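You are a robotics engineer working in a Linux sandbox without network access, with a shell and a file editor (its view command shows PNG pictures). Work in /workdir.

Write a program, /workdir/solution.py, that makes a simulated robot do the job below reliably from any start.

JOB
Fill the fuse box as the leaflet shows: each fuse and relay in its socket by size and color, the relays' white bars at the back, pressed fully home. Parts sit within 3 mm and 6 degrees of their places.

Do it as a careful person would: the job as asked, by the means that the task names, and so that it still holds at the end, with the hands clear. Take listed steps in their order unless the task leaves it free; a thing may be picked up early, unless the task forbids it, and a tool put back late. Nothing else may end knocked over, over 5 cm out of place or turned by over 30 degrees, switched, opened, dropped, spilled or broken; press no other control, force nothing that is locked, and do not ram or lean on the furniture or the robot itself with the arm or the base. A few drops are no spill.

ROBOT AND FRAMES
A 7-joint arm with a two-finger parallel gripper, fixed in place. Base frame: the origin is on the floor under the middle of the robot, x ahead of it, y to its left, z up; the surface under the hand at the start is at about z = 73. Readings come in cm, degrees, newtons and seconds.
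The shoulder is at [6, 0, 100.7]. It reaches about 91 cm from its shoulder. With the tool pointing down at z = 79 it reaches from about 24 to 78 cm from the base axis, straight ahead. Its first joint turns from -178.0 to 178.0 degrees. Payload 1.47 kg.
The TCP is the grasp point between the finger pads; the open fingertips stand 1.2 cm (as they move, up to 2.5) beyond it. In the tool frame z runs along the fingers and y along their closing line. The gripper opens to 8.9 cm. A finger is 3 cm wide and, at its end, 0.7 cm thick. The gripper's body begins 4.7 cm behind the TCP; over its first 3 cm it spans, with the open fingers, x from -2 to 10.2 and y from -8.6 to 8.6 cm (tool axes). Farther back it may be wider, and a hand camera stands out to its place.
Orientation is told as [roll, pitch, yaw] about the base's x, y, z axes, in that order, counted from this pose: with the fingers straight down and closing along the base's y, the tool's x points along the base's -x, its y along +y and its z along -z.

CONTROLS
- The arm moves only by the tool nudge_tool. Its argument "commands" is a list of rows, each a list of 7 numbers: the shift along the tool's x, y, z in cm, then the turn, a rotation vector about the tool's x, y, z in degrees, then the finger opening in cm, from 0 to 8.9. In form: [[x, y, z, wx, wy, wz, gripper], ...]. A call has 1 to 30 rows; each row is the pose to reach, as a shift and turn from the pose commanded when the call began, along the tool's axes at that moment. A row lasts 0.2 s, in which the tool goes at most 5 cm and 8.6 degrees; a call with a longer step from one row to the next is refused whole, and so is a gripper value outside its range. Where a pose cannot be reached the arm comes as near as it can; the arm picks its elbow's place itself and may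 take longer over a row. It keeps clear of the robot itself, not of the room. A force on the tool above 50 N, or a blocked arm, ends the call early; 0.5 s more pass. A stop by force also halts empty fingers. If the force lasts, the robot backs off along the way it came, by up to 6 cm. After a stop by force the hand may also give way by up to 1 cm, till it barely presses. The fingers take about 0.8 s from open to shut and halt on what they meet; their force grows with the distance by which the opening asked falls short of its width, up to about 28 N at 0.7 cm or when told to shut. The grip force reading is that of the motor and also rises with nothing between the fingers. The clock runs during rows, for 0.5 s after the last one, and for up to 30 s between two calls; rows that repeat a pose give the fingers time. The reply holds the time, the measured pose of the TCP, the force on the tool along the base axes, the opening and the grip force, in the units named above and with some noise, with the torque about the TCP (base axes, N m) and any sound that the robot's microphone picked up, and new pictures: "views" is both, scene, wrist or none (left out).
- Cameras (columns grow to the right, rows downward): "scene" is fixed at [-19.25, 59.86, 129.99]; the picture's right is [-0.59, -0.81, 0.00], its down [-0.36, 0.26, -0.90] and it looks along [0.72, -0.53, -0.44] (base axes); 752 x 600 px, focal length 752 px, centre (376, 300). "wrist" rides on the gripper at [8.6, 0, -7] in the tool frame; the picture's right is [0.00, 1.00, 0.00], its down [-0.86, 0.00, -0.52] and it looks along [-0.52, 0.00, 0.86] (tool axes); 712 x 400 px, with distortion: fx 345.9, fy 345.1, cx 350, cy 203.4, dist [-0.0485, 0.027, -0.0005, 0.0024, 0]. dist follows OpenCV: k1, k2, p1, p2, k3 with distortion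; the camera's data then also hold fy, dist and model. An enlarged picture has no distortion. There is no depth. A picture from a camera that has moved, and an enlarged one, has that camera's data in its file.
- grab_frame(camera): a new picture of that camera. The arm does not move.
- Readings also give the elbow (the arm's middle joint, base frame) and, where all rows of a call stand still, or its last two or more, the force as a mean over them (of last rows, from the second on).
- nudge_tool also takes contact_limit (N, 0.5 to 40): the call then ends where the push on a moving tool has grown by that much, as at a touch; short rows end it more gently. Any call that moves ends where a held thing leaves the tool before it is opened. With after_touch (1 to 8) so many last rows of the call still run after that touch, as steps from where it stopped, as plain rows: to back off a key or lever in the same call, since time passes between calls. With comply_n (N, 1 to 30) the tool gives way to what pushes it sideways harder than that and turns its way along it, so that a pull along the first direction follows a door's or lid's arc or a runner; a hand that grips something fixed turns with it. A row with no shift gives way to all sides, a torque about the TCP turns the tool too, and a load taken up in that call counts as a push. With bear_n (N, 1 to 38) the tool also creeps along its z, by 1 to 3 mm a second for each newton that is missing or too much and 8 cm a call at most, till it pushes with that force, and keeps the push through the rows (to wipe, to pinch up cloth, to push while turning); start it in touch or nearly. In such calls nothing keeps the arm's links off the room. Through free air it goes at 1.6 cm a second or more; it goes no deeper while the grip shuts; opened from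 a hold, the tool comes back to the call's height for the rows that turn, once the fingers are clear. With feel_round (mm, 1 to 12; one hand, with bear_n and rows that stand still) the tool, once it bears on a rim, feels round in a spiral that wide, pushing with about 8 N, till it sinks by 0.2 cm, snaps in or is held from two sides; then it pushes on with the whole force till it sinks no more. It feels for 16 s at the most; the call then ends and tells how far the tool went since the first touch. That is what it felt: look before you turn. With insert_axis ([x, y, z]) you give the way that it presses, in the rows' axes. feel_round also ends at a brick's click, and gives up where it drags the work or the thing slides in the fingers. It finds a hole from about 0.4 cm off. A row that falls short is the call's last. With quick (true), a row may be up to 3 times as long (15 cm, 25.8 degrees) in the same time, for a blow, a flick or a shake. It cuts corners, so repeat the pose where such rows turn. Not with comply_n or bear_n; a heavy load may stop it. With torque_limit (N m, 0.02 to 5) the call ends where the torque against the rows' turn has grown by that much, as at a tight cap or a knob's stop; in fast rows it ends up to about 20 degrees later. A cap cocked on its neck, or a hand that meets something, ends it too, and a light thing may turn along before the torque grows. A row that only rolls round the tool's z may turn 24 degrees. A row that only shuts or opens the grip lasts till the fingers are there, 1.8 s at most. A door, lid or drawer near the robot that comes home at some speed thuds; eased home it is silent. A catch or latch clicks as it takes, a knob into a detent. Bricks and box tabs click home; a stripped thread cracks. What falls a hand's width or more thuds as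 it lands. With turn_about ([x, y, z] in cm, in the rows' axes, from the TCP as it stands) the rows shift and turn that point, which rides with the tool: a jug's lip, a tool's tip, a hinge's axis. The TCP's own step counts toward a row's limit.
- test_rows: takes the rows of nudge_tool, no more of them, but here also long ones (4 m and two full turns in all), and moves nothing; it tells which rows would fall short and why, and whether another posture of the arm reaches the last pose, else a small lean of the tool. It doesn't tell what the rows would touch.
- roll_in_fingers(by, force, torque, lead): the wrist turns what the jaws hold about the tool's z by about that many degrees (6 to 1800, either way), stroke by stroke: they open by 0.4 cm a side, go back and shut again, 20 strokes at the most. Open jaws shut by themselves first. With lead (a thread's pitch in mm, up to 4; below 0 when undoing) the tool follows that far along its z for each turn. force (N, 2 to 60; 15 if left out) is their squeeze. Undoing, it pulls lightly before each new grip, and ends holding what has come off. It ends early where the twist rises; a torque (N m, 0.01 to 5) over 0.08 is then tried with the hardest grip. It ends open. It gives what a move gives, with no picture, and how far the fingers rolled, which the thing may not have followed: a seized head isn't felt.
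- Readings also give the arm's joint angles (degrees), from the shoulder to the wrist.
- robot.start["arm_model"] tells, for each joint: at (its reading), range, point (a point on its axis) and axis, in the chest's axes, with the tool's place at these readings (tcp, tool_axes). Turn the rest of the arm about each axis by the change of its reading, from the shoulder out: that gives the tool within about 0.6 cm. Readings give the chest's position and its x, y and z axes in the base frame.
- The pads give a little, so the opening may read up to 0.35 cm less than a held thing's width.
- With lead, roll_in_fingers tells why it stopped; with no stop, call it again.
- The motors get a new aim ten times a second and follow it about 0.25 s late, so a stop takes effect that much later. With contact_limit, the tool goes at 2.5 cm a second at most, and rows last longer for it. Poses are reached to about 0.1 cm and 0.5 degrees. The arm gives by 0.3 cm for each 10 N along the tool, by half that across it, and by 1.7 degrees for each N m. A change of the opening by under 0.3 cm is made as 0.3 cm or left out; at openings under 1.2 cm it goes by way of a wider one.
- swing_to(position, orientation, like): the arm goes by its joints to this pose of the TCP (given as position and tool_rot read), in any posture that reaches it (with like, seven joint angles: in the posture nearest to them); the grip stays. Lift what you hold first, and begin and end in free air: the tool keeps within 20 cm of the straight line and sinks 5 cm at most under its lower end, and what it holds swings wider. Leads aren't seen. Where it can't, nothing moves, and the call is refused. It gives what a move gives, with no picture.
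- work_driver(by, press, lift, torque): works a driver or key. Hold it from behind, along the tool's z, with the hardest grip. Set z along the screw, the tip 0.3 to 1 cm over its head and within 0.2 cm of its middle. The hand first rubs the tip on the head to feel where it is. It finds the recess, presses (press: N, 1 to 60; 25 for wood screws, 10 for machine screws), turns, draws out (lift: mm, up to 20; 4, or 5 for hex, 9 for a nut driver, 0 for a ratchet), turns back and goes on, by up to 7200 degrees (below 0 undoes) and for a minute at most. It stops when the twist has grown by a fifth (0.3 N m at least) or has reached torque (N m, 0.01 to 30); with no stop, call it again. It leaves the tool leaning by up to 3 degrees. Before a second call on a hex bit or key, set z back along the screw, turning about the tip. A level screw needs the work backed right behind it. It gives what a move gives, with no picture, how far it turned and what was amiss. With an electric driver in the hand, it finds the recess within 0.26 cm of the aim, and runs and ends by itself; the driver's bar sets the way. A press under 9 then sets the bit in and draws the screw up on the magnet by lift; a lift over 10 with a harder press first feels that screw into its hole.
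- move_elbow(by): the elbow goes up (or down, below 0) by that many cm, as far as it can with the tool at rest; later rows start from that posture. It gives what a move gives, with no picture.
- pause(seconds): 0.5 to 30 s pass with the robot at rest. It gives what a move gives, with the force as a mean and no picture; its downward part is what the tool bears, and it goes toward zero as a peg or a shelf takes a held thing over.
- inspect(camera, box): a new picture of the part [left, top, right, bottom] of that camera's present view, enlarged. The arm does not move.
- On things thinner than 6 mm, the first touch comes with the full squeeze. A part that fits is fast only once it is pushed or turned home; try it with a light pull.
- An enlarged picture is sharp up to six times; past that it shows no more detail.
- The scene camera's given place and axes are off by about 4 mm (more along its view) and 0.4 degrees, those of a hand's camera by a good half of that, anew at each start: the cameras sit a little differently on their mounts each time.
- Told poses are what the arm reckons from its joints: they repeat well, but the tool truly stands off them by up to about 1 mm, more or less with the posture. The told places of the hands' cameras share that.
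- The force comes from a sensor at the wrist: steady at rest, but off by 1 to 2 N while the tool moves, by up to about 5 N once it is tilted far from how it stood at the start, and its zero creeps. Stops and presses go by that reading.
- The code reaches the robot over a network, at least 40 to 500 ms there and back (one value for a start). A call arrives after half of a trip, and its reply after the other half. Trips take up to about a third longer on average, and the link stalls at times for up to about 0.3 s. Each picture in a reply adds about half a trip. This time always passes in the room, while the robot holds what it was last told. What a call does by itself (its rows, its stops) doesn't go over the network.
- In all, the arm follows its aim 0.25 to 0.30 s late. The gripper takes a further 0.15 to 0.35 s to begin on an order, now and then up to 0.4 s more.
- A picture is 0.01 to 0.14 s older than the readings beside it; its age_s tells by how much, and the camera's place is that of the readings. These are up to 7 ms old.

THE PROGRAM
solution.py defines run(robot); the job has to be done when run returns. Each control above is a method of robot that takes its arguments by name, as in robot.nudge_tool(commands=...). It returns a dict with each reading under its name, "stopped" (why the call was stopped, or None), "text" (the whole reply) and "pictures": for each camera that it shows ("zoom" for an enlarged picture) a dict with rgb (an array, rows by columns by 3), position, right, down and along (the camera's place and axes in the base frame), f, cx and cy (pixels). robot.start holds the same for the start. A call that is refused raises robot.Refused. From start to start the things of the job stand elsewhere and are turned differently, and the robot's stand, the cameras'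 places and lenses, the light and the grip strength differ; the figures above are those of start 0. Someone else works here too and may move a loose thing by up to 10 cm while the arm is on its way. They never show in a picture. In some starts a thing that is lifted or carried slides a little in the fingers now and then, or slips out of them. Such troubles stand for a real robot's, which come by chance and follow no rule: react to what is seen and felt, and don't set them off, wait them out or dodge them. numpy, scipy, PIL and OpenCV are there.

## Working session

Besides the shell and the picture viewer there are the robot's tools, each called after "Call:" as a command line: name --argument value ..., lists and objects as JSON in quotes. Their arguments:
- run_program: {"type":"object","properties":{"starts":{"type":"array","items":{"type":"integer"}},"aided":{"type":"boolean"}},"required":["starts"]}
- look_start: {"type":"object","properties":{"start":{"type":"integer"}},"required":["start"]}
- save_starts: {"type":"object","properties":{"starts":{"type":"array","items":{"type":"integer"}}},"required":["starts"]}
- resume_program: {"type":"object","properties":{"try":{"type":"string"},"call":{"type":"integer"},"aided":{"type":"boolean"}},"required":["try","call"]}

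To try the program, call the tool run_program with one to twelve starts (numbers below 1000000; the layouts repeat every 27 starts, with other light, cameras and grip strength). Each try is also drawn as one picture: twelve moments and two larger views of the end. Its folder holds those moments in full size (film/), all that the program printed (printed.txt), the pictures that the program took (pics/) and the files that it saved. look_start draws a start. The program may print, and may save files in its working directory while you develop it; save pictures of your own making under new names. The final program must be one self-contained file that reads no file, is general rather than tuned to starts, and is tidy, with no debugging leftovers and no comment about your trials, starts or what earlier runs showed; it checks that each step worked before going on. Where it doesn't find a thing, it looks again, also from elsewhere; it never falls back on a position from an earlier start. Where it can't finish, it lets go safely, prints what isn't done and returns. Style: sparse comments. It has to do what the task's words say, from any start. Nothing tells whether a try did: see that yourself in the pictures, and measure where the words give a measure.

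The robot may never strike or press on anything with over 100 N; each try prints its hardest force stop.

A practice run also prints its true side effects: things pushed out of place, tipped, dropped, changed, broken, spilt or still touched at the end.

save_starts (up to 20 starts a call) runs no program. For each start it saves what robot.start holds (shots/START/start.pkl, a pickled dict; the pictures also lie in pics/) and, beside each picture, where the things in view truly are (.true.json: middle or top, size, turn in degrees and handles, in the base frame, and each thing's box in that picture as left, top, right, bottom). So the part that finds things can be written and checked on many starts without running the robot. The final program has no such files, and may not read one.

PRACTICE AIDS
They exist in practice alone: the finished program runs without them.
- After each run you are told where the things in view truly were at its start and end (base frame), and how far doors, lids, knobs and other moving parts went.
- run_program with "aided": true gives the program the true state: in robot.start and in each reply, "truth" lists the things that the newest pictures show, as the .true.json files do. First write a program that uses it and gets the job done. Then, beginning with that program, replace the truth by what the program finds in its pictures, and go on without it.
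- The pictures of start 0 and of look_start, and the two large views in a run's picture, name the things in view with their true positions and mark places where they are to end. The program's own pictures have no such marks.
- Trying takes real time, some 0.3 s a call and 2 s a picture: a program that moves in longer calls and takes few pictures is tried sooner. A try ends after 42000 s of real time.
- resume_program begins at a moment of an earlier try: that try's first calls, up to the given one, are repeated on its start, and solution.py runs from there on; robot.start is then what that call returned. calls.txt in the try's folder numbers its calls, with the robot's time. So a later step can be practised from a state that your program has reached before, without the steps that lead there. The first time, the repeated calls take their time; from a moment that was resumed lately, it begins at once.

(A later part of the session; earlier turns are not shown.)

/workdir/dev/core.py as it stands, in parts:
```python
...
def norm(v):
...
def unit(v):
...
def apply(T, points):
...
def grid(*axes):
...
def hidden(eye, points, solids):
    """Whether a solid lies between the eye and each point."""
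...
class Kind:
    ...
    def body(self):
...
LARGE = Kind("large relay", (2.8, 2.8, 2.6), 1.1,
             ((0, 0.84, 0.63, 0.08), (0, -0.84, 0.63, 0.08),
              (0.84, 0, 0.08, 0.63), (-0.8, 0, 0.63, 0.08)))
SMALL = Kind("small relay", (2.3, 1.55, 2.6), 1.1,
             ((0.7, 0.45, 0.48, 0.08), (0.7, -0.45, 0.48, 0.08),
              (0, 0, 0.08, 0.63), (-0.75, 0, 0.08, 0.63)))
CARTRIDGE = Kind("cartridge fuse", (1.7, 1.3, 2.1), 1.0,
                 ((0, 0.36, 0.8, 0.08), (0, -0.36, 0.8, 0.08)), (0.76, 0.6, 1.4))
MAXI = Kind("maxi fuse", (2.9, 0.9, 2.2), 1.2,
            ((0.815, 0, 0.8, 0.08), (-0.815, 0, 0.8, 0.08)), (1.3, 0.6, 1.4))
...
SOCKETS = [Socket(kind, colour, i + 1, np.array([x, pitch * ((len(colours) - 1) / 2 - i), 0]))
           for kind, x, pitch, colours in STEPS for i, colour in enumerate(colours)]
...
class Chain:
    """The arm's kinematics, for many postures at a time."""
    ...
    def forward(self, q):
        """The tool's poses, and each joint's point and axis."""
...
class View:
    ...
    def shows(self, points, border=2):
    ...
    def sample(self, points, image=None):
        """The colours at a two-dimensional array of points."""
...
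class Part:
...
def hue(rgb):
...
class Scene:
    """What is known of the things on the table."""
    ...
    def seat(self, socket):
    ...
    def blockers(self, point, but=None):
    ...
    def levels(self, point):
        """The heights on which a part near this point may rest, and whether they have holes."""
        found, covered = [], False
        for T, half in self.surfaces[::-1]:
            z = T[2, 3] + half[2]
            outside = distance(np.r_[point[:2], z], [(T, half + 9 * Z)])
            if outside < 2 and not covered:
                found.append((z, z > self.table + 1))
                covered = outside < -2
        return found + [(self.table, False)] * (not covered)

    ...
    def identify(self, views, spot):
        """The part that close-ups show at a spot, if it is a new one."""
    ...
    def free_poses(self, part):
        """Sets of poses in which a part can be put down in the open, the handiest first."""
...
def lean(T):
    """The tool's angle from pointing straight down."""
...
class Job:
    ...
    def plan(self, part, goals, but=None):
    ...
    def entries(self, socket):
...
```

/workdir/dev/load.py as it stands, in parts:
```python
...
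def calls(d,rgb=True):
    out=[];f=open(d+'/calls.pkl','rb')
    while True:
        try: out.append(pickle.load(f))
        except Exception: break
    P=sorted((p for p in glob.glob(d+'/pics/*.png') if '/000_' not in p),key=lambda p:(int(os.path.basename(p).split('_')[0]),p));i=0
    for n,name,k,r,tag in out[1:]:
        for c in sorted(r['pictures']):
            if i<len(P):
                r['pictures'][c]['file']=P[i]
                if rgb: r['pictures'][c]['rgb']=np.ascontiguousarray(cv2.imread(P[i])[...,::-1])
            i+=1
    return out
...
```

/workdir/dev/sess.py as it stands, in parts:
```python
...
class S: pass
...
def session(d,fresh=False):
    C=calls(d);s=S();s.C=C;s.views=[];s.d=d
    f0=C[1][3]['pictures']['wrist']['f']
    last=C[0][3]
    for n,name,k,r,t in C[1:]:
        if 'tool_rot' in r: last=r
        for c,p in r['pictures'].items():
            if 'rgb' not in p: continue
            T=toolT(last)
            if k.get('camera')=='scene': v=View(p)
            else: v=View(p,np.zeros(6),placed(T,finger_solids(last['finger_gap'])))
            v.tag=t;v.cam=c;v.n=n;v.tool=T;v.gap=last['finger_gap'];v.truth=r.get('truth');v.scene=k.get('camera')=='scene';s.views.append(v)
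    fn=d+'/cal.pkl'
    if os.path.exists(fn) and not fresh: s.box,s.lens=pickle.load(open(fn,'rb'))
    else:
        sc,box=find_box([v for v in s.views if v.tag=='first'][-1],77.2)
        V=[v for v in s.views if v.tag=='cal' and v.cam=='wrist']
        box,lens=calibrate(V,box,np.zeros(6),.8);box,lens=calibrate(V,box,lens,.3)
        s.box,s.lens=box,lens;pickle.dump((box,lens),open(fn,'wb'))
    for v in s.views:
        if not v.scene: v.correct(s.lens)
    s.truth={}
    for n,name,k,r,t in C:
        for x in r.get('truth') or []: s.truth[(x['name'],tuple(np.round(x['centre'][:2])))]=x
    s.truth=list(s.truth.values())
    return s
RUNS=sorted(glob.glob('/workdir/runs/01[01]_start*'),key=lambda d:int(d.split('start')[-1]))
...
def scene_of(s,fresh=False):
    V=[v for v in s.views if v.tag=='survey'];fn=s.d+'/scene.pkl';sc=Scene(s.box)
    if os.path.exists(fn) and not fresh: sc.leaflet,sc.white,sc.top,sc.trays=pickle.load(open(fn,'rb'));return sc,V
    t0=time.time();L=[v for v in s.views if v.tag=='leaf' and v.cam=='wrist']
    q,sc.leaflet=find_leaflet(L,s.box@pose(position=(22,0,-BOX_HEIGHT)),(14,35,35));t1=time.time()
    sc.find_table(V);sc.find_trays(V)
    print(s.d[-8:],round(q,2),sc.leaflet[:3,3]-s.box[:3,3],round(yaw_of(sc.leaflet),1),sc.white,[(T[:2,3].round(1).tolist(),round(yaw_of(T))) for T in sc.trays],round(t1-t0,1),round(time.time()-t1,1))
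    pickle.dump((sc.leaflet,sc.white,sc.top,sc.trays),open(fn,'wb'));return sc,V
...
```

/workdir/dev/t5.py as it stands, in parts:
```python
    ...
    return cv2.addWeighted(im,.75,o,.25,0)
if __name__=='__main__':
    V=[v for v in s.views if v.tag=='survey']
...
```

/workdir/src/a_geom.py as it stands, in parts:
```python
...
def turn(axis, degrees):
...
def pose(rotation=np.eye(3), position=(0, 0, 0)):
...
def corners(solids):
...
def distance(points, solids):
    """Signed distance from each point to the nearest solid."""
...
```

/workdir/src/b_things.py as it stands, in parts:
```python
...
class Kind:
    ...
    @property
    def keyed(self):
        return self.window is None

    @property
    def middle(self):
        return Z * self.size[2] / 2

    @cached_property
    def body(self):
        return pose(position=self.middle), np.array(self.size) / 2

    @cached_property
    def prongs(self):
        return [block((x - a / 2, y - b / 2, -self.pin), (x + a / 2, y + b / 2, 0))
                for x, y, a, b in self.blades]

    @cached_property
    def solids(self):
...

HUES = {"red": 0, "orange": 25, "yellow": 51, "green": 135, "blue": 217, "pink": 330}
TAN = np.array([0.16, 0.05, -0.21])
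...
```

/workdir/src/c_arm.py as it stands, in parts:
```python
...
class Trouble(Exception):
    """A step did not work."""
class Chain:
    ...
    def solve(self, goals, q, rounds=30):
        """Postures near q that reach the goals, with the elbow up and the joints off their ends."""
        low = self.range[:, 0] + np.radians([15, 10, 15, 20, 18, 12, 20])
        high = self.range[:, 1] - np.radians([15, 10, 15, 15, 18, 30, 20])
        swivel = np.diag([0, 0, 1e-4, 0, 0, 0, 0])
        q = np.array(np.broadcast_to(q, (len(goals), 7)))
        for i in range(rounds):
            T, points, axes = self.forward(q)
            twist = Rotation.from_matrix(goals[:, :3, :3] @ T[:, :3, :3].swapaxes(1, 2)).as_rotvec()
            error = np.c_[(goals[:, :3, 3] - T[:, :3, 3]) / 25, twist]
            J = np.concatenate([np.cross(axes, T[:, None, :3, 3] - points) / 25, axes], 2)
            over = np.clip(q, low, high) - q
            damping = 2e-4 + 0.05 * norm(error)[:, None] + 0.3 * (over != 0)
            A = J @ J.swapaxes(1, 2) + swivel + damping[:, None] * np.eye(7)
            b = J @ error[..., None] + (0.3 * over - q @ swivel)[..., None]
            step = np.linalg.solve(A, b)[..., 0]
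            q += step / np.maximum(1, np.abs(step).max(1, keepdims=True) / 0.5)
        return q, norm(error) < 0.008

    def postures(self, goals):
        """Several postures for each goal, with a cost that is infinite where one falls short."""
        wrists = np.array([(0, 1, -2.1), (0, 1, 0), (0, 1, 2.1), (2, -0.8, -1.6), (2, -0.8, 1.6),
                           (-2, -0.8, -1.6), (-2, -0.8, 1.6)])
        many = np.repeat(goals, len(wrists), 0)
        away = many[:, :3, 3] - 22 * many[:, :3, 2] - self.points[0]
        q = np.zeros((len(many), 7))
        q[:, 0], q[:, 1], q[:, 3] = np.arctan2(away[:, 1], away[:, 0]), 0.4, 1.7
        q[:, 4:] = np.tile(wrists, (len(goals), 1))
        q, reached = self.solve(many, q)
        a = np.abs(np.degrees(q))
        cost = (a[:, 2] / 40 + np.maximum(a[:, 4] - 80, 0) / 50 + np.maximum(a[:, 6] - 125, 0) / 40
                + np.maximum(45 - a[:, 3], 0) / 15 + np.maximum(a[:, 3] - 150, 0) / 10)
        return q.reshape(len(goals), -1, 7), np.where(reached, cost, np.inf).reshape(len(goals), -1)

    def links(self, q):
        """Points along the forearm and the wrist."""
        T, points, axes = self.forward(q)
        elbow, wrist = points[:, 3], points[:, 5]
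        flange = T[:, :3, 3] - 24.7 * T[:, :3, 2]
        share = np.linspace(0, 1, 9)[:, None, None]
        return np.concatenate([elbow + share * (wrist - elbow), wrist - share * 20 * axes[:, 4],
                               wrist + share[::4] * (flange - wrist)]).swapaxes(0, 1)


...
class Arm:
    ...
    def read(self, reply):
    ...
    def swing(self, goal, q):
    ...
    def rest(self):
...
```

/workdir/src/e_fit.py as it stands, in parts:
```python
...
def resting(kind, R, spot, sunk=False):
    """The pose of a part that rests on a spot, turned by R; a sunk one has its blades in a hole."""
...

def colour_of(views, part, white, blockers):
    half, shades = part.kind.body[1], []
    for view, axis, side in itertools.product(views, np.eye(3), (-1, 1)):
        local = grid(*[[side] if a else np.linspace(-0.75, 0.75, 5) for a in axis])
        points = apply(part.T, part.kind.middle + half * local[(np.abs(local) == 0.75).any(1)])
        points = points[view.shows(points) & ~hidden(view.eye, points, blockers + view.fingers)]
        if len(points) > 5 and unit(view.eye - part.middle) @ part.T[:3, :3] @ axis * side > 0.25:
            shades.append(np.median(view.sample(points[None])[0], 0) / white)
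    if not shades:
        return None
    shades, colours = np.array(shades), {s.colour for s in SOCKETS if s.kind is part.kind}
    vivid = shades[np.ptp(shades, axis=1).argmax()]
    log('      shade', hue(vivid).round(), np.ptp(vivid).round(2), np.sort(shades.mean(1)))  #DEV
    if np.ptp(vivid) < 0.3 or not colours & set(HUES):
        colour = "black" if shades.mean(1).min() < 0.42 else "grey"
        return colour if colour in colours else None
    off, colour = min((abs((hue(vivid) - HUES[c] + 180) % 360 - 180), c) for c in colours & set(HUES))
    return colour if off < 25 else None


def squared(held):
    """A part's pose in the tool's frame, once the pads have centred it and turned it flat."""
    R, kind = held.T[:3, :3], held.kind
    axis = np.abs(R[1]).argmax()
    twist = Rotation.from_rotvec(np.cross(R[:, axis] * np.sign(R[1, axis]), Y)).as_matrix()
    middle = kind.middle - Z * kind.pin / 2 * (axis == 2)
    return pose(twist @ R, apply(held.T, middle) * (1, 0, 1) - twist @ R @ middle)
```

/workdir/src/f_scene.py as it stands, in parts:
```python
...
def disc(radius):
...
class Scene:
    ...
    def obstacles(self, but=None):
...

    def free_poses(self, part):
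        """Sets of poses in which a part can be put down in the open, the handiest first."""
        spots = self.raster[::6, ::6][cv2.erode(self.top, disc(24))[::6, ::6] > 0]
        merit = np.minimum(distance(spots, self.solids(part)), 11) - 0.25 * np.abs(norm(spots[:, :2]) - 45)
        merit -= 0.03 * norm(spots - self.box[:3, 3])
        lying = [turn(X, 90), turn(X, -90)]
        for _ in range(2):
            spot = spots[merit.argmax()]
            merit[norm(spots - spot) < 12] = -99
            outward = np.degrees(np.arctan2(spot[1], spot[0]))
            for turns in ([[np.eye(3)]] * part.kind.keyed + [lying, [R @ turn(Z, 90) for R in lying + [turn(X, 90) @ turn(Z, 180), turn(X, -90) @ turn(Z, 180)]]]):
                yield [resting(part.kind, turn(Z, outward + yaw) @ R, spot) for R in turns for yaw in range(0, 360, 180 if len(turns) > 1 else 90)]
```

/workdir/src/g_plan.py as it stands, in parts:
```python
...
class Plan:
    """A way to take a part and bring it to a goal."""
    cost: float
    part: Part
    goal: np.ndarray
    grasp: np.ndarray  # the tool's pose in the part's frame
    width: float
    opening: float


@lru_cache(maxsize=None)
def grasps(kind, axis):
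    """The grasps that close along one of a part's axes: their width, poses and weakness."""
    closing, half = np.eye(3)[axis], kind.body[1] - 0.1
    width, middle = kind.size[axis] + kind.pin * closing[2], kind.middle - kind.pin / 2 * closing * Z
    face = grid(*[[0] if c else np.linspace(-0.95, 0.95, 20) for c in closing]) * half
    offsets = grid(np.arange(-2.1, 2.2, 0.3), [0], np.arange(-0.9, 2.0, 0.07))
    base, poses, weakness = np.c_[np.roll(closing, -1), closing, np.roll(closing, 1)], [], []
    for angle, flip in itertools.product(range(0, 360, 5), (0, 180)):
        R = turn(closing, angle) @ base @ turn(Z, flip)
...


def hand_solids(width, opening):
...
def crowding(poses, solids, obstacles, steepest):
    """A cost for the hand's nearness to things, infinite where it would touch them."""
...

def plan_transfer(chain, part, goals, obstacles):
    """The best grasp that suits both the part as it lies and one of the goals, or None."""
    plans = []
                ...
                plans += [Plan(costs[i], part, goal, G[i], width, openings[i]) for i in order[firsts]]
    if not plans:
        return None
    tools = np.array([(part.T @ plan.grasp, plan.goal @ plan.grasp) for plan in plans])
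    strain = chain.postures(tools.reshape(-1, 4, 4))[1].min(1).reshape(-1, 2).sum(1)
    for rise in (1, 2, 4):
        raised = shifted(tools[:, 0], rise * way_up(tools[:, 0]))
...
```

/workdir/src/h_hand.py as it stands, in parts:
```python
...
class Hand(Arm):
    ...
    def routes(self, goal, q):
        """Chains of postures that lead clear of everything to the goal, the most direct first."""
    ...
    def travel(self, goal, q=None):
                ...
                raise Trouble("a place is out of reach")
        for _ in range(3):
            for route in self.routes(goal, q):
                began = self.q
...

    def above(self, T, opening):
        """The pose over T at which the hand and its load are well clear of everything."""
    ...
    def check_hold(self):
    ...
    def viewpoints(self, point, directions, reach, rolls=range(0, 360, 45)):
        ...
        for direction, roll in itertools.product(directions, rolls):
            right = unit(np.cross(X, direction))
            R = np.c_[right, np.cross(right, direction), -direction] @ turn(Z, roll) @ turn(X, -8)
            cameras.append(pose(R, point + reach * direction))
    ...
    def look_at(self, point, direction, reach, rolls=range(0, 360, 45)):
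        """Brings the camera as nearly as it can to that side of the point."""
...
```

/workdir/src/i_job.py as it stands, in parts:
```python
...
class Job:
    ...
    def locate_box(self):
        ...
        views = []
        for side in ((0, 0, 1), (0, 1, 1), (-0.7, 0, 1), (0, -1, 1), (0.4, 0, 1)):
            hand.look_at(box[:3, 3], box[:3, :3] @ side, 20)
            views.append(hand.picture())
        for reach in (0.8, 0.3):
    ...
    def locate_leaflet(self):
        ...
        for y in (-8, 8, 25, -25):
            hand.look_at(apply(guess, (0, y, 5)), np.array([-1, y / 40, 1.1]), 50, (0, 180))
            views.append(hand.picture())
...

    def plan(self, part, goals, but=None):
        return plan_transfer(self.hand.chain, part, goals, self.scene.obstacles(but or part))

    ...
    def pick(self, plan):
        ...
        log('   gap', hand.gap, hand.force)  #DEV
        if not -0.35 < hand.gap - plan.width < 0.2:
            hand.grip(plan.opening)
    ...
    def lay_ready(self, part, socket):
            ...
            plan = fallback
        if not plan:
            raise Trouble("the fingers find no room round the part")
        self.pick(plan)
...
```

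```bash
cd /workdir && wc -l src/*.py | tail -12; cat runs/012_start2/log.txt; sed -i 's/found.append((z, z > self.table + 1))/found.append((z, bool(z > self.table + 1)))/' src/f_scene.py
cat > dev/build.sh <<'E'
#!/bin/bash
# build.sh: concatenates src into dev/core.py (offline) and solution.py (with recorder)
cd /workdir; cat src/*.py dev/recorder.py "$@" > solution.py
(cat src/*.py; echo; echo 'VERBOSE=[0]
def log(*a):
    if VERBOSE[0]: print(*a)
def keep(*a): pass') > dev/core.py
E
dev/build.sh; cd dev; cat > t13.py <<'E'
from sess import *
cv2.setNumThreads(1)
KS={k.name:k for k in (LARGE,SMALL,CARTRIDGE,MAXI)}
def full_scene(d):
    fn=d+'/parts.pkl'
    if not os.path.exists(fn):
        s=session(d);sc,V=scene_of(s,True);G={}
        for v in s.views:
            if isinstance(v.tag,tuple): G.setdefault((v.tag[1]['name'],tuple(v.tag[1]['centre'])),[]).append(v)
        for (name,c),W in G.items():
            p=sc.identify(W[:3],np.array(c)+[.3,.3,.2])
            if not p or f'{p.colour} {p.kind.name}'!=name or norm(apply(p.T,[0,0,(p.kind.size[2]-p.kind.pin)/2])-c)>.25: print(d[-8:],'BAD',name,c,len(W),p and (p.colour,p.kind.name,p.share,p.middle))
            if p: sc.parts.append(p)
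        pickle.dump([(p.kind.name,p.T,p.colour) for p in sc.parts],open(fn,'wb'))
    box,lens=pickle.load(open(d+'/cal.pkl','rb'));sc=Scene(box);sc.leaflet,sc.white,sc.top,sc.trays=pickle.load(open(d+'/scene.pkl','rb'))
    sc.parts=[Part(KS[k],T,1,1,c) for k,T,c in pickle.load(open(fn,'rb'))]
    return sc,Chain(pickle.load(open(d+'/calls.pkl','rb'))[3])
if __name__=='__main__':
  for d in RUNS[int(sys.argv[1])::2]:
    sc,chain=full_scene(d);J=Job.__new__(Job);J.scene=sc;J.hand=S();J.hand.chain=chain;o='';t0=time.time()
    for so in SOCKETS:
        ps=[p for p in sc.parts if (p.kind,p.colour)==(so.kind,so.colour)]
        if not ps: o+='- '
        else:
            pl=[x for p in ps if (x:=J.plan(p,J.entries(so)))]
            if pl: x=min(pl,key=lambda x:x.cost);p=x.part;o+=f'{lean(p.T@x.grasp):.0f}>{lean(x.goal@x.grasp):.0f}({x.cost:.1f}) '
            else:
                p=ps[-1];r=f'NONE{p.middle} '
                for i,g in enumerate(sc.free_poses(p)):
                    x=J.plan(p,g)
                    if x:
                        y=J.plan(replace(p,T=x.goal),J.entries(so),p);r=f'R{i}w{x.width:.1f}({x.cost:.1f},{y.cost if y else -1:.1f}) '
                        if y: break
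                o+=r
            sc.parts.remove(p)
        sc.filled[so]=Part(so.kind,sc.seat(so))
        if so.number==len([s for s in SOCKETS if s.kind is so.kind]): o+='| '
    print(d[-8:],o,round(time.time()-t0),flush=True)
E
export OMP_NUM_THREADS=1; timeout 570 python t13.py 0 > /tmp/o1 2>&1 & timeout 570 python t13.py 1 > /tmp/o2 2>&1; wait; cat /tmp/o1 /tmp/o2
```

```text
  158 src/a_geom.py
  100 src/b_things.py
  172 src/c_arm.py
  165 src/d_view.py
  186 src/e_fit.py
  183 src/f_scene.py
   87 src/g_plan.py
  135 src/h_hand.py
  302 src/i_job.py
 1488 total
   posture differs [-142.  -82.   35.   81.   83.  148.  127.] [-129.  -70.   51.   82.   66.  132.  132.]
leaflet 1.460194186163449 [83.59  6.49 73.  ] -2.7706176953018544
box [59.45 -0.07 77.3 ] 0.3790754121018482 [-0.06  0.01 -0.55  0.29 -0.01 -0.44]
SOCKET large relay 1 black call 36 time (39, 5)
   REFUSED 65 swing_to it found no way there; nothing moved
   REFUSED 67 swing_to it found no way there; nothing moved
   REFUSED 68 swing_to it found no way there; nothing moved
   REFUSED 70 swing_to it found no way there; nothing moved
   REFUSED 71 swing_to it found no way there; nothing moved
   REFUSED 73 swing_to it found no way there; nothing moved
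      shade 360.0 0.79 [0.59 0.6  0.6  0.62 0.63 0.63 0.7  0.98]
  seen [44.2  38.08 73.87] 3 red cartridge fuse [44.36 38.29 73.72] [-0.    1.   -0.01] 0.93 34
      shade 216.0 0.71 [0.57 0.61 0.62 0.72 0.94]
  seen [41.76 29.81 73.87] 2 blue maxi fuse [42.22 29.98 73.59] [-0.01  1.   -0.01] 0.89 31
      shade 136.0 0.53 [0.43 0.53 0.55 0.59 0.73]
  seen [55.16 44.9  73.87] 2 green cartridge fuse [55.17 45.2  73.77] [ 0.  1. -0.] 0.92 23
1_start0 1.48 [18.77  9.26 -4.23] 11.4 [179.69 175.51 170.46] [([58.5, -28.5], 0), ([58.3, 28.5], 0)] 1.8 1.6
1_start0 0>0(1.4) 1>0(1.4) 1>0(1.4) R2w2.8(1.7,4.9) | R1w2.3(5.1,7.6) 1>0(1.5) R0w2.3(5.4,2.5) 65>25(6.6) | R0w1.7(4.3,6.7) NONE[62.16 15.59 73.67] R0w1.7(2.6,6.7) R0w1.7(3.0,7.1) 40>50(10.1) R0w1.7(3.5,6.7) | R0w3.4(5.0,7.7) 0>0(1.5) - - - - |  30
1_start2 1.55 [24.65  6.96 -4.23] -2.9 [184.92 179.27 180.8 ] [([50.6, -31.8], 0), ([58.3, 28.3], 0)] 1.7 1.5
1_start2 BAD red cartridge fuse (44.1, 38.0, 73.6) 3 ('red', 'cartridge fuse', np.float64(0.9248857215538308), array([44.31, 38.3 , 73.83]))
1_start2 0>0(1.4) 0>0(1.4) 1>0(1.4) 1>0(1.4) | R4w3.7(5.1,7.4) R1w2.3(3.9,7.4) R0w2.3(5.4,2.5) R0w2.3(5.7,1.4) | 0>0(1.9) 0>0(2.0) R0w1.7(2.5,6.6) 30>60(8.7) R0w1.7(3.3,7.0) 30>60(10.1) | 0>0(1.5) R0w3.4(5.1,7.8) - - - - |  31
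1_start4 1.5 [20.35 -1.76 -4.23] -6.1 [165.92 153.77 142.46] [([58.5, -28.5], 0), ([58.5, 28.5], 0)] 1.6 1.6
1_start4 R0w2.8(10.2,1.3) 0>0(1.4) 1>0(1.4) R1w3.7(7.7,5.0) | R1w2.3(3.4,7.5) 65>25(7.5) R0w2.3(5.4,1.4) R1w2.3(2.6,7.4) | 0>0(1.9) 1>0(2.0) 2>0(2.0) 1>0(2.0) 61>35(8.8) R0w1.7(3.5,6.6) | 65>25(7.4) 0>0(1.5) 0>0(1.5) - - - |  32
1_start6 1.45 [17.67  4.36 -4.23] -14.2 [163.6  160.71 161.72] [([58.4, -23.5], 0), ([58.3, 33.5], 0)] 1.8 1.7
1_start6 BAD yellow cartridge fuse (55.4, 17.6, 74.1) 1 ('yellow', 'cartridge fuse', np.float64(0.9255303378738542), array([54.83, 17.67, 74.47]))
1_start6 BAD grey large relay (54.3, -39.3, 74.4) 1 ('grey', 'large relay', np.float64(0.7326916961742553), array([ 54.75, -39.39,  74.14]))
1_start6 BAD blue small relay (72.4, -36.1, 73.8) 1 ('blue', 'small relay', np.float64(0.73356474704898), array([ 72.27, -35.73,  73.3 ]))
1_start6 0>0(1.4) 0>0(1.4) R2w2.8(1.8,4.8) 44>45(4.8) | R1w2.3(3.4,7.6) 1>0(1.5) R1w2.3(3.4,7.5) 66>25(9.3) | 0>0(1.9) R0w1.7(4.4,7.1) 65>25(5.7) 1>0(2.0) R0w3.1(4.9,7.1) R0w3.1(7.6,6.6) | 60>30(7.8) NONE[ 60.16 -10.95  73.27] 61>30(7.7) - - - |  25
_start11 1.53 [20.68 10.11 -4.23] 7.2 [145.86 142.37 141.75] [([63.4, -28.5], 0), ([55.8, 29.2], 4)] 1.7 1.5
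_start11 BAD yellow cartridge fuse (61.6, 13.3, 74.1) 1 ('yellow', 'cartridge fuse', np.float64(0.9010216882756745), array([61.05, 13.17, 74.36]))
_start11 45>45(4.9) 1>0(1.4) 1>0(1.4) R5w2.8(2.3,-1.0) | 60>30(8.4) 0>0(1.5) R1w3.7(11.2,7.5) R0w2.3(5.3,1.4) | 0>0(1.9) 1>0(2.0) R0w3.1(5.9,6.7) R0w3.1(6.8,7.0) R0w3.1(5.0,7.1) R0w1.7(3.9,6.7) | 0>0(1.5) R0w3.4(5.1,7.8) 0>0(1.5) - - - |  34
_start16 1.5 [19.43  1.49 -4.23] -1.8 [167.82 164.16 163.51] [([63.4, 38.5], 0), ([63.4, -18.5], 0)] 1.5 1.5
_start16 BAD grey large relay (72.0, -32.7, 74.4) 2 ('grey', 'large relay', np.float64(0.6730715243903697), array([ 72.54, -32.63,  74.16]))
_start16 45>45(4.8) 0>0(1.4) R2w2.8(2.7,4.9) 35>55(5.0) | R1w2.3(3.0,7.5) 14>15(2.5) R1w2.3(2.6,7.5) R0w2.3(6.1,1.4) | 64>25(6.1) 0>0(2.0) 65>25(5.7) 56>35(6.6) 65>25(6.4) R0w3.1(13.3,6.7) | 1>0(1.5) 0>0(1.5) - - - - |  26
_start19 1.57 [ 20.3  -10.01  -4.23] -6.8 [168.67 161.87 157.96] [([58.4, 28.5], 0), ([58.4, -28.5], 0)] 1.6 1.5
_start19 60>30(4.5) 0>0(1.4) 1>0(1.4) 38>60(5.5) | NONE[ 78.74 -36.97  73.77] 0>0(1.5) R1w2.3(2.2,7.8) R1w3.7(6.0,7.8) | 0>0(1.9) R0w1.7(6.9,7.1) 56>35(6.7) 1>0(2.0) 61>30(7.2) R0w1.7(6.0,6.7) | R0w3.4(5.0,7.7) 0>0(1.5) 50>40(8.8) - - - |  26
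0_start1 1.48 [16.99 -9.13 -4.23] 3.9 [167.92 154.03 145.39] [([63.3, -28.5], 0), ([63.3, 28.5], 0)] 1.9 1.2
0_start1 BAD black large relay (44.9, -37.3, 74.4) 1 ('black', 'large relay', np.float64(0.9522047345387289), array([ 45.36, -37.13,  74.13]))
0_start1 35>55(5.3) - - - | 0>0(1.5) 0>0(1.5) 4>5(1.8) NONE[86.51 24.76 73.79] | R0w3.1(6.2,6.7) 65>25(6.2) 1>0(2.0) - 56>35(8.8) R0w3.1(9.6,6.6) | 61>30(7.2) - - - - - |  17
1_start3 1.5 [20.17 -6.69 -4.23] 13.8 [178.07 160.91 149.91] [([63.4, -33.6], 0), ([64.0, 22.1], 0)] 1.7 1.5
1_start3 0>0(1.4) 0>0(1.4) 42>45(4.9) 35>55(5.1) | 0>0(1.5) R0w2.3(5.2,1.4) R1w2.3(6.5,7.5) R0w2.3(5.7,1.4) | R0w3.1(6.7,6.7) 0>0(2.0) 62>30(6.5) R0w1.7(3.7,7.1) 0>0(2.0) R0w1.7(2.6,6.6) | R0w2.9(3.2,7.7) 0>0(1.5) - - - - |  27
1_start5 1.44 [15.8  -3.61 -4.23] -7.0 [171.65 156.17 156.1 ] [([63.4, -33.6], 0), ([63.4, 23.4], 0)] 1.8 1.6
1_start5 R2w2.8(2.0,4.9) 0>0(1.4) 1>0(1.4) R2w2.8(2.7,4.9) | R1w3.7(7.0,7.5) 1>0(1.5) NONE[ 73.79 -30.11  73.77] R0w2.3(5.2,1.4) | 1>0(1.9) 0>0(2.0) 55>35(7.2) 53>40(7.8) 65>25(6.5) NONE[83.31 38.7  73.56] | 55>35(7.7) R0w3.4(5.8,7.8) 0>0(1.5) 0>0(1.5) 60>30(7.9) R0w2.9(3.5,7.8) |  40
1_start7 1.49 [20.37  6.53 -4.23] 0.8 [147.51 141.72 137.32] [([63.5, 28.5], 0), ([62.0, -26.5], 4)] 1.6 1.5
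1_start7 45>45(6.3) 0>0(1.4) 54>35(4.5) 50>40(9.5) | NONE[ 81.29 -32.49  73.72] 1>0(1.5) R1w3.7(5.5,7.5) R0w2.3(6.1,2.5) | 0>0(1.9) 0>0(2.0) 54>35(6.2) 55>35(6.6) 65>25(6.7) R0w1.7(5.4,6.6) | 0>0(1.5) 0>0(1.5) - - - - |  24
_start14 1.5 [20.85  1.   -4.23] 11.9 [192.45 178.07 172.08] [([68.3, 18.6], 0), ([68.5, -38.4], 0)] 1.5 1.5
_start14 BAD pink cartridge fuse (74.1, -38.5, 75.3) 4 ('red', 'cartridge fuse', np.float64(0.9111543134426248), array([ 74.1 , -38.42,  75.79]))
_start14 1>0(1.4) 0>0(1.4) 26>25(3.1) 10>10(2.1) | NONE[ 80.6  -40.99  73.75] 65>25(7.2) R1w2.3(3.9,7.5) R1w3.7(6.7,8.8) | 30>60(8.6) 0>0(2.0) 20>20(3.4) - 65>25(6.8) 55>35(6.3) | 0>0(1.5) NONE[ 66.06 -22.82  73.95] - - - - |  26
_start18 1.56 [21.07 -9.62 -4.23] -4.7 [190.32 190.26 190.02] [([68.6, 28.4], 0), ([67.5, -33.1], 0)] 1.6 1.2
_start18 BAD pink cartridge fuse (65.6, 47.1, 73.6) 1 None
_start18 0>0(1.4) - - R1w3.7(7.7,4.9) | R1w3.7(9.4,7.5) 1>0(2.2) - R0w2.3(5.2,2.5) | 55>35(6.5) R0w1.7(6.0,7.0) 45>45(8.8) - 30>60(8.7) - | 0>0(1.5) R0w2.9(3.2,7.7) - - - - |  16
_start26 1.52 [20.06  0.09 -4.23] -8.9 [176.67 174.12 176.91] [([58.5, -33.5], 0), ([58.4, 23.5], 0)] 1.5 1.6
_start26 BAD black large relay (61.1, 9.2, 74.9) 1 ('black', 'large relay', np.float64(0.8170784317356055), array([61.66,  9.49, 74.16]))
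_start26 60>30(4.8) 0>0(1.4) R2w2.8(4.6,4.8) R0w2.8(8.4,1.3) | 60>30(8.1) 1>0(1.5) R0w2.3(6.4,1.4) R1w2.3(2.1,8.0) | 0>0(1.9) R0w3.1(5.8,7.0) 65>25(6.9) R0w1.7(4.3,7.1) R0w1.7(2.6,7.0) R0w1.7(6.4,6.7) | 61>30(7.7) 0>0(1.5) - - - - |  27
```

```bash
cd /workdir/dev; cat > t14.py <<'E'
from sess import *
for d in sys.argv[1:]:
  C=calls('/workdir/runs/'+d,False);ch=Chain(C[0][3]);q=np.array(C[0][3]['joint angles']);t=0
  for n,name,k,r,tag in C[1:]:
    if name=='swing_to':
        like=np.array(k['like']);P=ch.forward(np.radians(np.linspace(q,like,30)))[0][:,:3,3]
        bad='refused' in r or np.abs(like-r['joint angles']).max()>14
        if bad: print(n,'REF' if 'refused' in r else 'diff',q.round(),like.round(),np.array(r.get('joint angles',[])).round(),'stray %.0f sink %.1f'%(norm(P-np.linspace(P[0],P[-1],30)).max(),P[[0,-1],2].min()-P[:,2].min()),P[-1].round())
    if 'joint angles' in r: q=np.array(r['joint angles'])
print(np.degrees(ch.range).round().tolist()); print(norm(np.diff(ch.points,axis=0)),norm(ch.tool[:3,3]-ch.points[5]))
E
python t14.py 012_start0 012_start2 011_start2 011_start0; cat > t15.py <<'E'
from t13 import *
R={}
def grab(*a): cur.append(a)
import core
for d in RUNS:
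    sc,_=full_scene(d);s=session(d)
    for p in sc.parts:
        W=[v for v in s.views if isinstance(v.tag,tuple) and norm(p.middle-v.tag[1]['centre'])<1.2][:3]
        if len(W)<2: continue
        half, shades = p.kind.body[1], []
        for view, axis, side in itertools.product(W, np.eye(3), (-1, 1)):
            local = grid(*[[side] if a else np.linspace(-0.75, 0.75, 5) for a in axis])
            points = apply(p.T, p.kind.middle + half * local[(np.abs(local) == 0.75).any(1)])
            points = points[view.shows(points) & ~hidden(view.eye, points, sc.blockers(p.middle,p) + view.fingers)]
            if len(points) > 5 and unit(view.eye - p.middle) @ p.T[:3, :3] @ axis * side > 0.25:
                shades.append(np.r_[np.median(view.sample(points[None])[0], 0) / sc.white,p.T[2,:3]@axis*side])
        sh=np.array(shades);up=sh[sh[:,3]>.5,:3].mean(0);sh=sh[:,:3]
        R.setdefault(W[0].tag[1]['name'].split()[0],[]).append([(hue(up)+15)%360-15,np.ptp(up),np.ptp(sh,axis=1).max(),sh.mean(1).min(),sh.min(),np.median(sh.mean(1))])
for k,v in R.items(): print(k,len(v),np.min(v,0),np.max(v,0))
E
python t15.py
```

```text
6 diff [ 130.  -81.  -48.   89.  -73.  135. -128.] [ 142.  -82.  -36.   80.  -82.  148. -127.] [ 131.  -72.  -50.   82.  -68.  134. -131.] stray 0 sink 0.0 [ 52.   0. 112.]
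65 REF [-54.  -3. -10. 127.  27.  49. -80.] [-37. -49.  -0. 165.  19.  47. -48.] [] stray 3 sink 0.0 [ 33. -15.  95.]
67 REF [-64.  -6.  -0. 123.  26.  55. -78.] [-37. -49.  -0. 165.  19.  47. -48.] [] stray 3 sink 0.0 [ 33. -15.  95.]
68 REF [-64.  -6.  -0. 123.  26.  55. -78.] [-37. -49.  -0. 165.  19.  47. -48.] [] stray 3 sink 0.0 [ 33. -15.  95.]
70 REF [-64.  -7.  -1. 119.  24.  61. -75.] [-37. -49.  -0. 165.  19.  47. -48.] [] stray 3 sink 0.0 [ 33. -15.  95.]
71 REF [-64.  -7.  -1. 119.  24.  61. -75.] [-37. -49.  -0. 165.  19.  47. -48.] [] stray 3 sink 0.0 [ 33. -15.  95.]
73 REF [-64.  -8.  -2. 113.  23.  66. -73.] [-37. -49.  -0. 165.  19.  47. -48.] [] stray 3 sink 0.0 [ 33. -15.  95.]
80 diff [ 62.  -4.   2. 128. -28.  49.  81.] [ 25.   0.   0. 127.  15.  49. 105.] [ 41.   0. -16. 127.  14.  49. 105.] stray 1 sink 0.0 [47. 23. 92.]
6 diff [-128.  -79.   50.   90.   71.  133.  129.] [-142.  -82.   35.   81.   83.  148.  127.] [-129.  -70.   51.   82.   66.  132.  132.] stray 0 sink 0.0 [ 52.   0. 112.]
65 REF [-54.  -3.  -9. 127.  28.  49. -81.] [-38. -49.  -0. 165.  19.  47. -49.] [] stray 3 sink 0.0 [ 33. -15.  95.]
67 REF [-65.  -6.   0. 123.  26.  55. -78.] [-38. -49.  -0. 165.  19.  47. -49.] [] stray 3 sink 0.0 [ 33. -15.  95.]
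68 REF [-65.  -6.   0. 123.  26.  55. -78.] [-38. -49.  -0. 165.  19.  47. -49.] [] stray 3 sink 0.0 [ 33. -15.  95.]
70 REF [-65.  -7.  -0. 119.  24.  61. -75.] [-38. -49.  -0. 165.  19.  47. -49.] [] stray 3 sink 0.0 [ 33. -15.  95.]
71 REF [-65.  -7.  -0. 119.  24.  61. -75.] [-38. -49.  -0. 165.  19.  47. -49.] [] stray 3 sink 0.0 [ 33. -15.  95.]
73 REF [-65.  -8.  -1. 113.  23.  66. -73.] [-38. -49.  -0. 165.  19.  47. -49.] [] stray 3 sink 0.0 [ 33. -15.  95.]
6 diff [  0. -38.  -1. 155.  -0.  20.   0.] [-32.  17.  -0. 145. -49. -72.  23.] [-106.   71.   91.  156.   -6.  -36.  -59.] stray 7 sink 0.0 [ 57.  -9. 102.]
6 diff [ -0. -38.   0. 155.   1.  20.  -1.] [-32.  17.  -0. 145. -48. -72.  23.] [-106.   69.   90.  155.   -8.  -37.  -56.] stray 7 sink 0.0 [ 57.  -9. 102.]
44 REF [ -56.  -18.    1.  146. -139.  -41.   96.] [ 55. -19.   0. 146. 140. -41. -97.] [] stray 39 sink 0.0 [34. 15. 94.]
[[-175.0, 175.0], [-116.0, 118.0], [-175.0, 175.0], [-3.0, 181.0], [-175.0, 175.0], [-95.0, 178.0], [-175.0, 175.0]]
[ 0.   29.3   5.25 35.11  0.   12.32] 25.819440350247717
black 46 [212.15   0.02   0.03   0.17   0.1    0.28] [268.89   0.06   0.22   0.37   0.37   0.48]
orange 14 [25.62  0.59  0.86  0.57  0.2   0.65] [29.51  0.89  0.98  0.7   0.34  0.78]
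yellow 21 [52.12  0.58  0.88  0.57  0.09  0.7 ] [54.6   1.04  1.1   0.77  0.3   0.87]
grey 22 [205.92   0.06   0.06   0.63   0.59   0.79] [217.86   0.1    0.11   0.86   0.84   0.99]
green 22 [134.76   0.36   0.54   0.4    0.27   0.5 ] [141.07   0.6    0.66   0.57   0.39   0.69]
blue 26 [215.55   0.5    0.58   0.52   0.26   0.58] [220.55   0.86   0.9    0.68   0.42   0.82]
pink 23 [316.91   0.27   0.32   0.67   0.54   0.77] [324.11   0.37   0.43   0.95   0.79   1.15]
red 10 [-0.99  0.59  0.69  0.44  0.19  0.54] [1.41 0.79 0.81 0.59 0.36 0.69]
```

```bash
cd /workdir && python - <<'E'
def sub(f,*pairs):
    s=open('src/'+f).read()
    for a,b in zip(pairs[::2],pairs[1::2]):
        assert a in s,(f,a); s=s.replace(a,b)
    open('src/'+f,'w').write(s)
def cut(f,a,b,new):
    s=open('src/'+f).read();i=s.index(a);j=s.index(b,i) if b else len(s);open('src/'+f,'w').write(s[:i]+new+s[j:])
import inspect
open('dev/ed.py','w').write('''def sub(f,*pairs):
    f='/workdir/src/'+f;s=open(f).read()
    for a,b in zip(pairs[::2],pairs[1::2]):
        assert a in s,(f,a); s=s.replace(a,b)
    open(f,'w').write(s)
def cut(f,a,b,new):
    f='/workdir/src/'+f;s=open(f).read();i=s.index(a);j=s.index(b,i) if b else len(s);open(f,'w').write(s[:i]+new+s[j:])
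''')
sub('b_things.py','"orange": 25, "yellow": 51, "green": 135, "blue": 217, "pink": 330','"orange": 28, "yellow": 53, "green": 138, "blue": 218, "pink": 321')
cut('e_fit.py','def colour_of','def squared','''def colour_of(views, part, white, blockers):
    """Goes by the hue of the upper faces, and by the darkest face, which has the least glare."""
    shades, weights = [], []
    for view, axis, side in itertools.product(views, np.eye(3), (-1, 1)):
        local = grid(*[[side] if a else np.linspace(-0.75, 0.75, 5) for a in axis])
        points = apply(part.T, part.kind.middle + part.kind.body[1] * local[(np.abs(local) == 0.75).any(1)])
        points = points[view.shows(points) & ~hidden(view.eye, points, blockers + view.fingers)]
        normal = part.T[:3, :3] @ axis * side
        if len(points) > 5 and unit(view.eye - part.middle) @ normal > 0.25:
            shades.append(np.median(view.sample(points[None])[0], 0) / white)
            weights.append(np.exp(5 * normal[2]))
    if not shades:
        return None
    shade = np.average(shades, 0, weights)
    if np.ptp(shade) < 0.19:
        colour = "black" if np.mean(shades, 1).min() < 0.52 else "grey"
    else:
        colour = min(HUES, key=lambda name: abs((hue(shade) - HUES[name] + 180) % 360 - 180))
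    return colour if any((s.kind, s.colour) == (part.kind, colour) for s in SOCKETS) else None


''')
cut('c_arm.py','        a = np.abs(np.degrees(q))','    def links','''        a = np.degrees(q)
        easy = np.clip(a, (-80, -35, 0, 45, -80, -45, -125), (80, 85, 0, 148, 80, 120, 125))
        cost = np.abs(a - easy) @ (1 / np.array([15, 15, 40, 15, 50, 20, 40]))
        reached &= (a[:, 3] < 158) & (a[:, 5] > -68)
        return q.reshape(len(goals), -1, 7), np.where(reached, cost, np.inf).reshape(len(goals), -1)

''')
sub('c_arm.py','np.radians([15, 10, 15, 20, 18, 12, 20])','np.radians([15, 10, 15, 20, 18, 30, 20])')
cut('g_plan.py','def plan_transfer','    if not plans:','''def plan_transfer(chain, part, goals, obstacles, skews=(0,)):
    """The best grasp that suits both the part as it lies and one of the goals, or None.
    A skewed grasp meets the part askew by so many degrees and turns it as the fingers shut."""
    plans, kind = [], part.kind
    for axis, skew in itertools.product(np.flatnonzero(np.abs(part.T[2, :3]) < 0.7), skews):
        width, G, weakness = grasps(kind, axis)
        R = turn(part.T[2, :3], skew)
        across = (corners(kind.solids) - kind.middle) @ R[:, axis]
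        centred = kind.middle + R[:, axis] * (across.max() + across.min()) / 2
        G = pose(R, centred - R @ kind.gripped_at(axis)) @ G
        openings = np.ptp(across) + np.array([1.2, 0.6])
        taking = np.array([crowding(part.T @ G, hand_solids(width, o), obstacles, 72) for o in openings])
        taking += [[0], [0.5]] + weakness + lean(part.T @ G) / 60 + bool(skew) * (2 + abs(skew) / 10)
        usable = np.isfinite(taking.min(0))
        G, openings, taking = G[usable], openings[taking.argmin(0)[usable]], taking.min(0)[usable]
        for goal in goals:
            if abs(goal[2, axis]) < 0.1 and (not skew or goal[2, :3] @ part.T[2, :3] > 0.8):
                tools = goal @ G
                costs = taking + crowding(tools, hand_solids(width, width + 0.6), obstacles, 62) + lean(tools) / 25
                order = np.argsort(costs)[:np.isfinite(costs).sum()]
                firsts = np.unique(G[order, :3, :3].reshape(-1, 9), axis=0, return_index=True)[1]
                plans += [Plan(costs[i], part, goal, G[i], width, openings[i], skew) for i in order[firsts]]
''')
sub('g_plan.py','    opening: float\n','    opening: float\n    skew: float\n','kind.middle - kind.pin / 2 * closing * Z','kind.gripped_at(axis)',
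'''    strain = chain.postures(tools.reshape(-1, 4, 4))[1].min(1).reshape(-1, 2).sum(1)
''','''    rough = np.round(tools.reshape(-1, 4, 4) / (0.01, 0.01, 0.01, 0.5)).reshape(-1, 16)
    _, firsts, same = np.unique(rough, axis=0, return_index=True, return_inverse=True)
    strain = chain.postures(tools.reshape(-1, 4, 4)[firsts])[1].min(1)[same].reshape(-1, 2).sum(1)
''')
sub('b_things.py','''    @cached_property
    def body''','''    def gripped_at(self, axis):
        """The point midway between fingers that close along this axis."""
        return self.middle - Z * self.pin / 2 * (axis == 2)

    @cached_property
    def body''')
sub('e_fit.py','''    R, kind = held.T[:3, :3], held.kind
''','''    R = held.T[:3, :3]
''','kind.middle - Z * kind.pin / 2 * (axis == 2)','held.kind.gripped_at(axis)')
sub('i_job.py','''    def plan(self, part, goals, but=None):
        return plan_transfer(self.hand.chain, part, goals, self.scene.obstacles(but or part))''','''    def plan(self, part, goals, but=None, skews=(0,)):
        return plan_transfer(self.hand.chain, part, goals, self.scene.obstacles(but or part), skews)''',
'''        if not -0.35 < hand.gap - plan.width < 0.2:''','''        if not plan.width - 0.35 < hand.gap < (plan.opening - 0.3 if plan.skew else plan.width + 0.2):''',
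'''        if not plan:
            raise Trouble("the fingers find''','''        if not plan or plan.cost > 9:
            plan = self.plan(part, scene.carried_poses(part), skews=range(-45, 46, 15)) or plan
        if not plan:
            raise Trouble("the fingers find''',
'''        for side in ((0, 0, 1), (0, 1, 1), (-0.7, 0, 1), (0, -1, 1), (0.4, 0, 1)):
            hand.look_at(box[:3, 3], box[:3, :3] @ side, 20)
''','''        for x, y, roll in ((0, 0, 0), (0.5, 0, 0), (0, 1, 90), (0, 0, 90), (-0.6, 0, 0), (0, 0, -90), (0, -1, -90)):
            hand.look_at(box[:3, 3], np.array([x, y, 1]), 20, [roll])
''','np.array([-1, y / 40, 1.1]), 50','np.array([-0.7, y / 40, 1]), 40')
sub('h_hand.py','right = unit(np.cross(X, direction))','right = unit(np.cross(X, direction))','@ turn(Z, roll)','@ turn(Z, -roll)')
cut('h_hand.py','        for _ in range(3):\n            for route','    def above','''        for attempt in range(3):
            route = next(itertools.islice(self.routes(goal, q), attempt, None), None)
            if route is None:
                break
            with suppress(self.robot.Refused):
                for via in route:
                    self.swing(goal if via is q else self.chain.forward(via[None])[0][0], via)
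                    if np.abs(self.q - via).max() > .35: log('   posture differs', np.degrees(via).round(), np.degrees(self.q).round())  #DEV
                    self.check_hold()
                    if self.stopped:
                        raise Trouble(f"the arm was stopped: {self.stopped}")
                return self.rest()
        raise Trouble("no clear way leads there")

''')
cut('f_scene.py','    def free_poses',None,'''    def free_spots(self, part):
        """Two open places on the table within easy reach, each with its bearing from the robot."""
        spots = self.raster[::6, ::6][cv2.erode(self.top, disc(24))[::6, ::6] > 0]
        merit = np.minimum(distance(spots, self.solids(part)), 11) - 0.25 * np.abs(norm(spots[:, :2]) - 45)
        merit -= 0.03 * norm(spots - self.box[:3, 3])
        for _ in range(2):
            spot = spots[merit.argmax()]
            merit[norm(spots - spot) < 12] = -99
            yield spot, np.degrees(np.arctan2(spot[1], spot[0]))

    def free_poses(self, part):
        """Sets of poses in which a part can be put down in the open, the handiest first."""
        flat, edgewise = (turn(X, 90) @ turn(Z, rolls) for rolls in ((0, 180), (90, 270)))
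        for spot, bearing in self.free_spots(part):
            for turns in [turn(Z, (0, 90))] * part.kind.keyed + [flat, edgewise]:
                yield [resting(part.kind, turn(Z, bearing + yaw) @ R, spot) for R in turns for yaw in (0, 180)]

    def carried_poses(self, part):
        """Poses in the open in which a part rests on the same face as now."""
        R = max(Rotation.create_group("O").as_matrix(), key=lambda R: R[2] @ part.T[2, :3])
        spot, _ = next(self.free_spots(part))
        return [resting(part.kind, turn(Z, yaw) @ R, spot) for yaw in range(0, 360, 90)]


''')
E
dev/build.sh; cd dev; python - <<'E'
s=open('t13.py').read()
s=s.replace("                o+=r\n","""                if r[0]=='N' or x and x.cost>9:
                    t1=time.time();x=J.plan(p,sc.carried_poses(p),skews=range(-45,46,15));r+=f'SK{x and (x.skew,x.width,round(x.cost,1),round(lean(p.T@x.grasp)))} {time.time()-t1:.0f}s '
                    print(d[-8:],p.kind.name,r,flush=True)
                o+=r
""").replace("    print(d[-8:],o,","    if len(sys.argv)>2: print(d[-8:],o,")
open('t13.py','w').write(s)
E
export OMP_NUM_THREADS=1; timeout 570 python t13.py 0 > /tmp/o1 2>&1 & timeout 570 python t13.py 1 > /tmp/o2 2>&1; wait; cat /tmp/o1 /tmp/o2
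```

```text
1_start0 cartridge fuse NONE[62.16 15.59 73.67] SK(-15, np.float64(3.1), np.float64(8.5), 2) 3s 
1_start4 large relay R0w2.8(10.2,1.3) SK(0, np.float64(2.8), np.float64(3.4), 0) 5s 
1_start6 maxi fuse NONE[ 60.16 -10.95  73.27] SK(15, np.float64(3.4000000000000004), np.float64(8.7), 1) 2s 
_start11 small relay R1w3.7(11.2,7.6) SK(15, np.float64(2.3), np.float64(9.1), 45) 6s 
_start16 cartridge fuse R2w3.1(13.4,6.8) SK(0, np.float64(3.1), np.float64(12.3), 55) 6s 
_start19 small relay NONE[ 78.74 -36.97  73.77] SK(45, np.float64(2.3), np.float64(12.2), 25) 5s 
0_start1 small relay NONE[86.51 24.76 73.79] SK(15, np.float64(2.3), np.float64(9.6), 44) 7s 
0_start1 cartridge fuse R0w3.1(9.6,6.8) SK(0, np.float64(3.1), np.float64(8.7), 29) 6s 
1_start5 small relay NONE[ 73.79 -30.11  73.77] SK(15, np.float64(3.7), np.float64(8.7), 9) 4s 
1_start5 cartridge fuse NONE[83.31 38.7  73.56] SK(30, np.float64(1.7), np.float64(11.9), 46) 5s 
1_start7 small relay NONE[ 81.29 -32.49  73.72] SK(-30, np.float64(2.3), np.float64(10.4), 35) 5s 
_start14 small relay NONE[ 80.6  -40.99  73.75] SK(-45, np.float64(2.3), np.float64(13.6), 46) 6s 
_start14 maxi fuse NONE[ 66.06 -22.82  73.95] SKNone 2s 
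_start18 small relay R1w3.7(9.9,7.6) SK(0, np.float64(3.7), np.float64(8.2), 29) 6s 
```

Call:
run_program --starts '[0,2]' --aided true

```text
start 0: the program ran to its end; ended at 3806 s after 2729 calls; force stops 5, the hardest at 50 N; side effects: none; picture: runs/013_start0/film.png
truly, at the start (base frame, cm): black large relay middle [48.9, -42.5, 74.4], turned 113.0 degrees; grey large relay middle [58.5, -34.3, 75.5], turned 90.0 degrees; grey large relay middle [58.5, 28.5, 75.5], turned 180.0 degrees; black large relay middle [64.1, 22.7, 75.5], turned 180.0 degrees; blue small relay middle [71.8, -21.5, 73.8], turned -83.0 degrees; black small relay middle [41.8, 31.8, 73.8], turned -17.0 degrees; blue small relay middle [79.3, -37.1, 73.8], turned 56.0 degrees; black small relay middle [64.1, 28.5, 75.5], turned 90.0 degrees; pink cartridge fuse middle [78.6, -25.1, 73.6], turned 94.0 degrees; green cartridge fuse middle [68.4, 40.5, 73.6], turned 155.0 degrees; red cartridge fuse middle [55.1, 45.6, 73.6], turned 69.0 degrees; pink cartridge fuse middle [63.6, 42.2, 73.6], turned 50.0 degrees; yellow cartridge fuse middle [39.0, 4.9, 73.6], turned 91.0 degrees; green cartridge fuse middle [62.6, 15.7, 73.6], turned -74.0 degrees; orange maxi fuse middle [48.3, -30.7, 73.4], turned 165.0 degrees; yellow maxi fuse middle [58.5, -22.7, 75.3], turned -90.0 degrees
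truly, at the end (base frame, cm): 
blue small relay: no clear way leads there
blue small relay: no clear way leads there
blue small relay: the part slipped out of the fingers
pink cartridge fuse: the part is no longer where it was
pink cartridge fuse: no clear way leads there
green cartridge fuse: no clear way leads there
green cartridge fuse: no clear way leads there
yellow cartridge fuse: the part could not be turned the right way
yellow cartridge fuse: the part could not be turned the right way
orange maxi fuse: the fingers find no room round the part
orange maxi fuse: the fingers find no room round the part

start 2: the program ran to its end; ended at 3550 s after 2531 calls; force stops 3, the hardest at 57 N; side effects: w micro on the floor; picture: runs/013_start2/film.png
truly, at the start (base frame, cm): black large relay middle [45.3, -40.8, 75.5], turned -179.0 degrees; grey large relay middle [50.8, -37.7, 75.5], turned 91.0 degrees; grey large relay middle [58.5, 28.5, 75.5], turned -180.0 degrees; black large relay middle [64.1, 22.7, 75.5], turned -180.0 degrees; blue small relay middle [79.1, -18.0, 73.8], turned 4.0 degrees; black small relay middle [41.3, 20.5, 73.8], turned 27.0 degrees; blue small relay middle [75.4, -25.2, 73.8], turned -149.0 degrees; black small relay middle [75.1, 33.3, 73.8], turned 162.0 degrees; pink cartridge fuse middle [63.6, -33.1, 73.6], turned 133.0 degrees; green cartridge fuse middle [55.3, 44.8, 73.6], turned -163.0 degrees; red cartridge fuse middle [44.1, 38.0, 73.6], turned 151.0 degrees; pink cartridge fuse middle [58.5, 34.3, 75.3], turned 90.0 degrees; yellow cartridge fuse middle [52.7, 14.1, 74.1], turned 12.0 degrees; green cartridge fuse middle [58.5, 22.7, 75.3], turned -90.0 degrees; orange maxi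 fuse middle [45.1, -35.0, 75.3], turned -89.0 degrees; yellow maxi fuse middle [59.9, -15.5, 73.7], turned -112.0 degrees
truly, at the end (base frame, cm): black large relay middle [65.7, 7.8, 78.0], turned 180.0 degrees; grey large relay middle [65.7, 2.6, 78.0], turned 180.0 degrees; grey large relay middle [65.7, -2.6, 78.0], turned -180.0 degrees; black large relay middle [65.7, -7.8, 78.0], turned 180.0 degrees; black small relay middle [61.5, -7.8, 78.0], turned -180.0 degrees; blue small relay middle [61.5, 7.8, 78.0], turned 179.0 degrees; pink cartridge fuse middle [57.7, -1.7, 77.8], turned 179.0 degrees; green cartridge fuse middle [57.7, -8.5, 77.8], turned 180.0 degrees; red cartridge fuse middle [57.7, 1.7, 77.7], turned 0.0 degrees; pink cartridge fuse middle [57.7, 8.5, 77.7], turned 180.0 degrees; yellow cartridge fuse middle [39.2, 17.9, 73.6], turned 23.0 degrees; green cartridge fuse middle [57.7, 5.1, 77.8], turned 0.0 degrees; orange maxi fuse middle [53.5, -5.1, 77.7], turned 0.0 degrees; yellow maxi fuse middle [53.5, 5.1, 77.7], turned 180.0 degrees; blue maxi fuse middle [53.5, 1.7, 77.7], turned -180.0 degrees; green maxi fuse middle [53.5, -1.7, 77.7], turned 0.0 degrees
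black small relay: no clear way leads there
black small relay: no clear way leads there
blue small relay: the part is no longer where it was
blue small relay: no clear way leads there
red cartridge fuse: the part slipped out of the fingers
yellow cartridge fuse: the part could not be turned the right way
yellow cartridge fuse: the part could not be turned the right way
```

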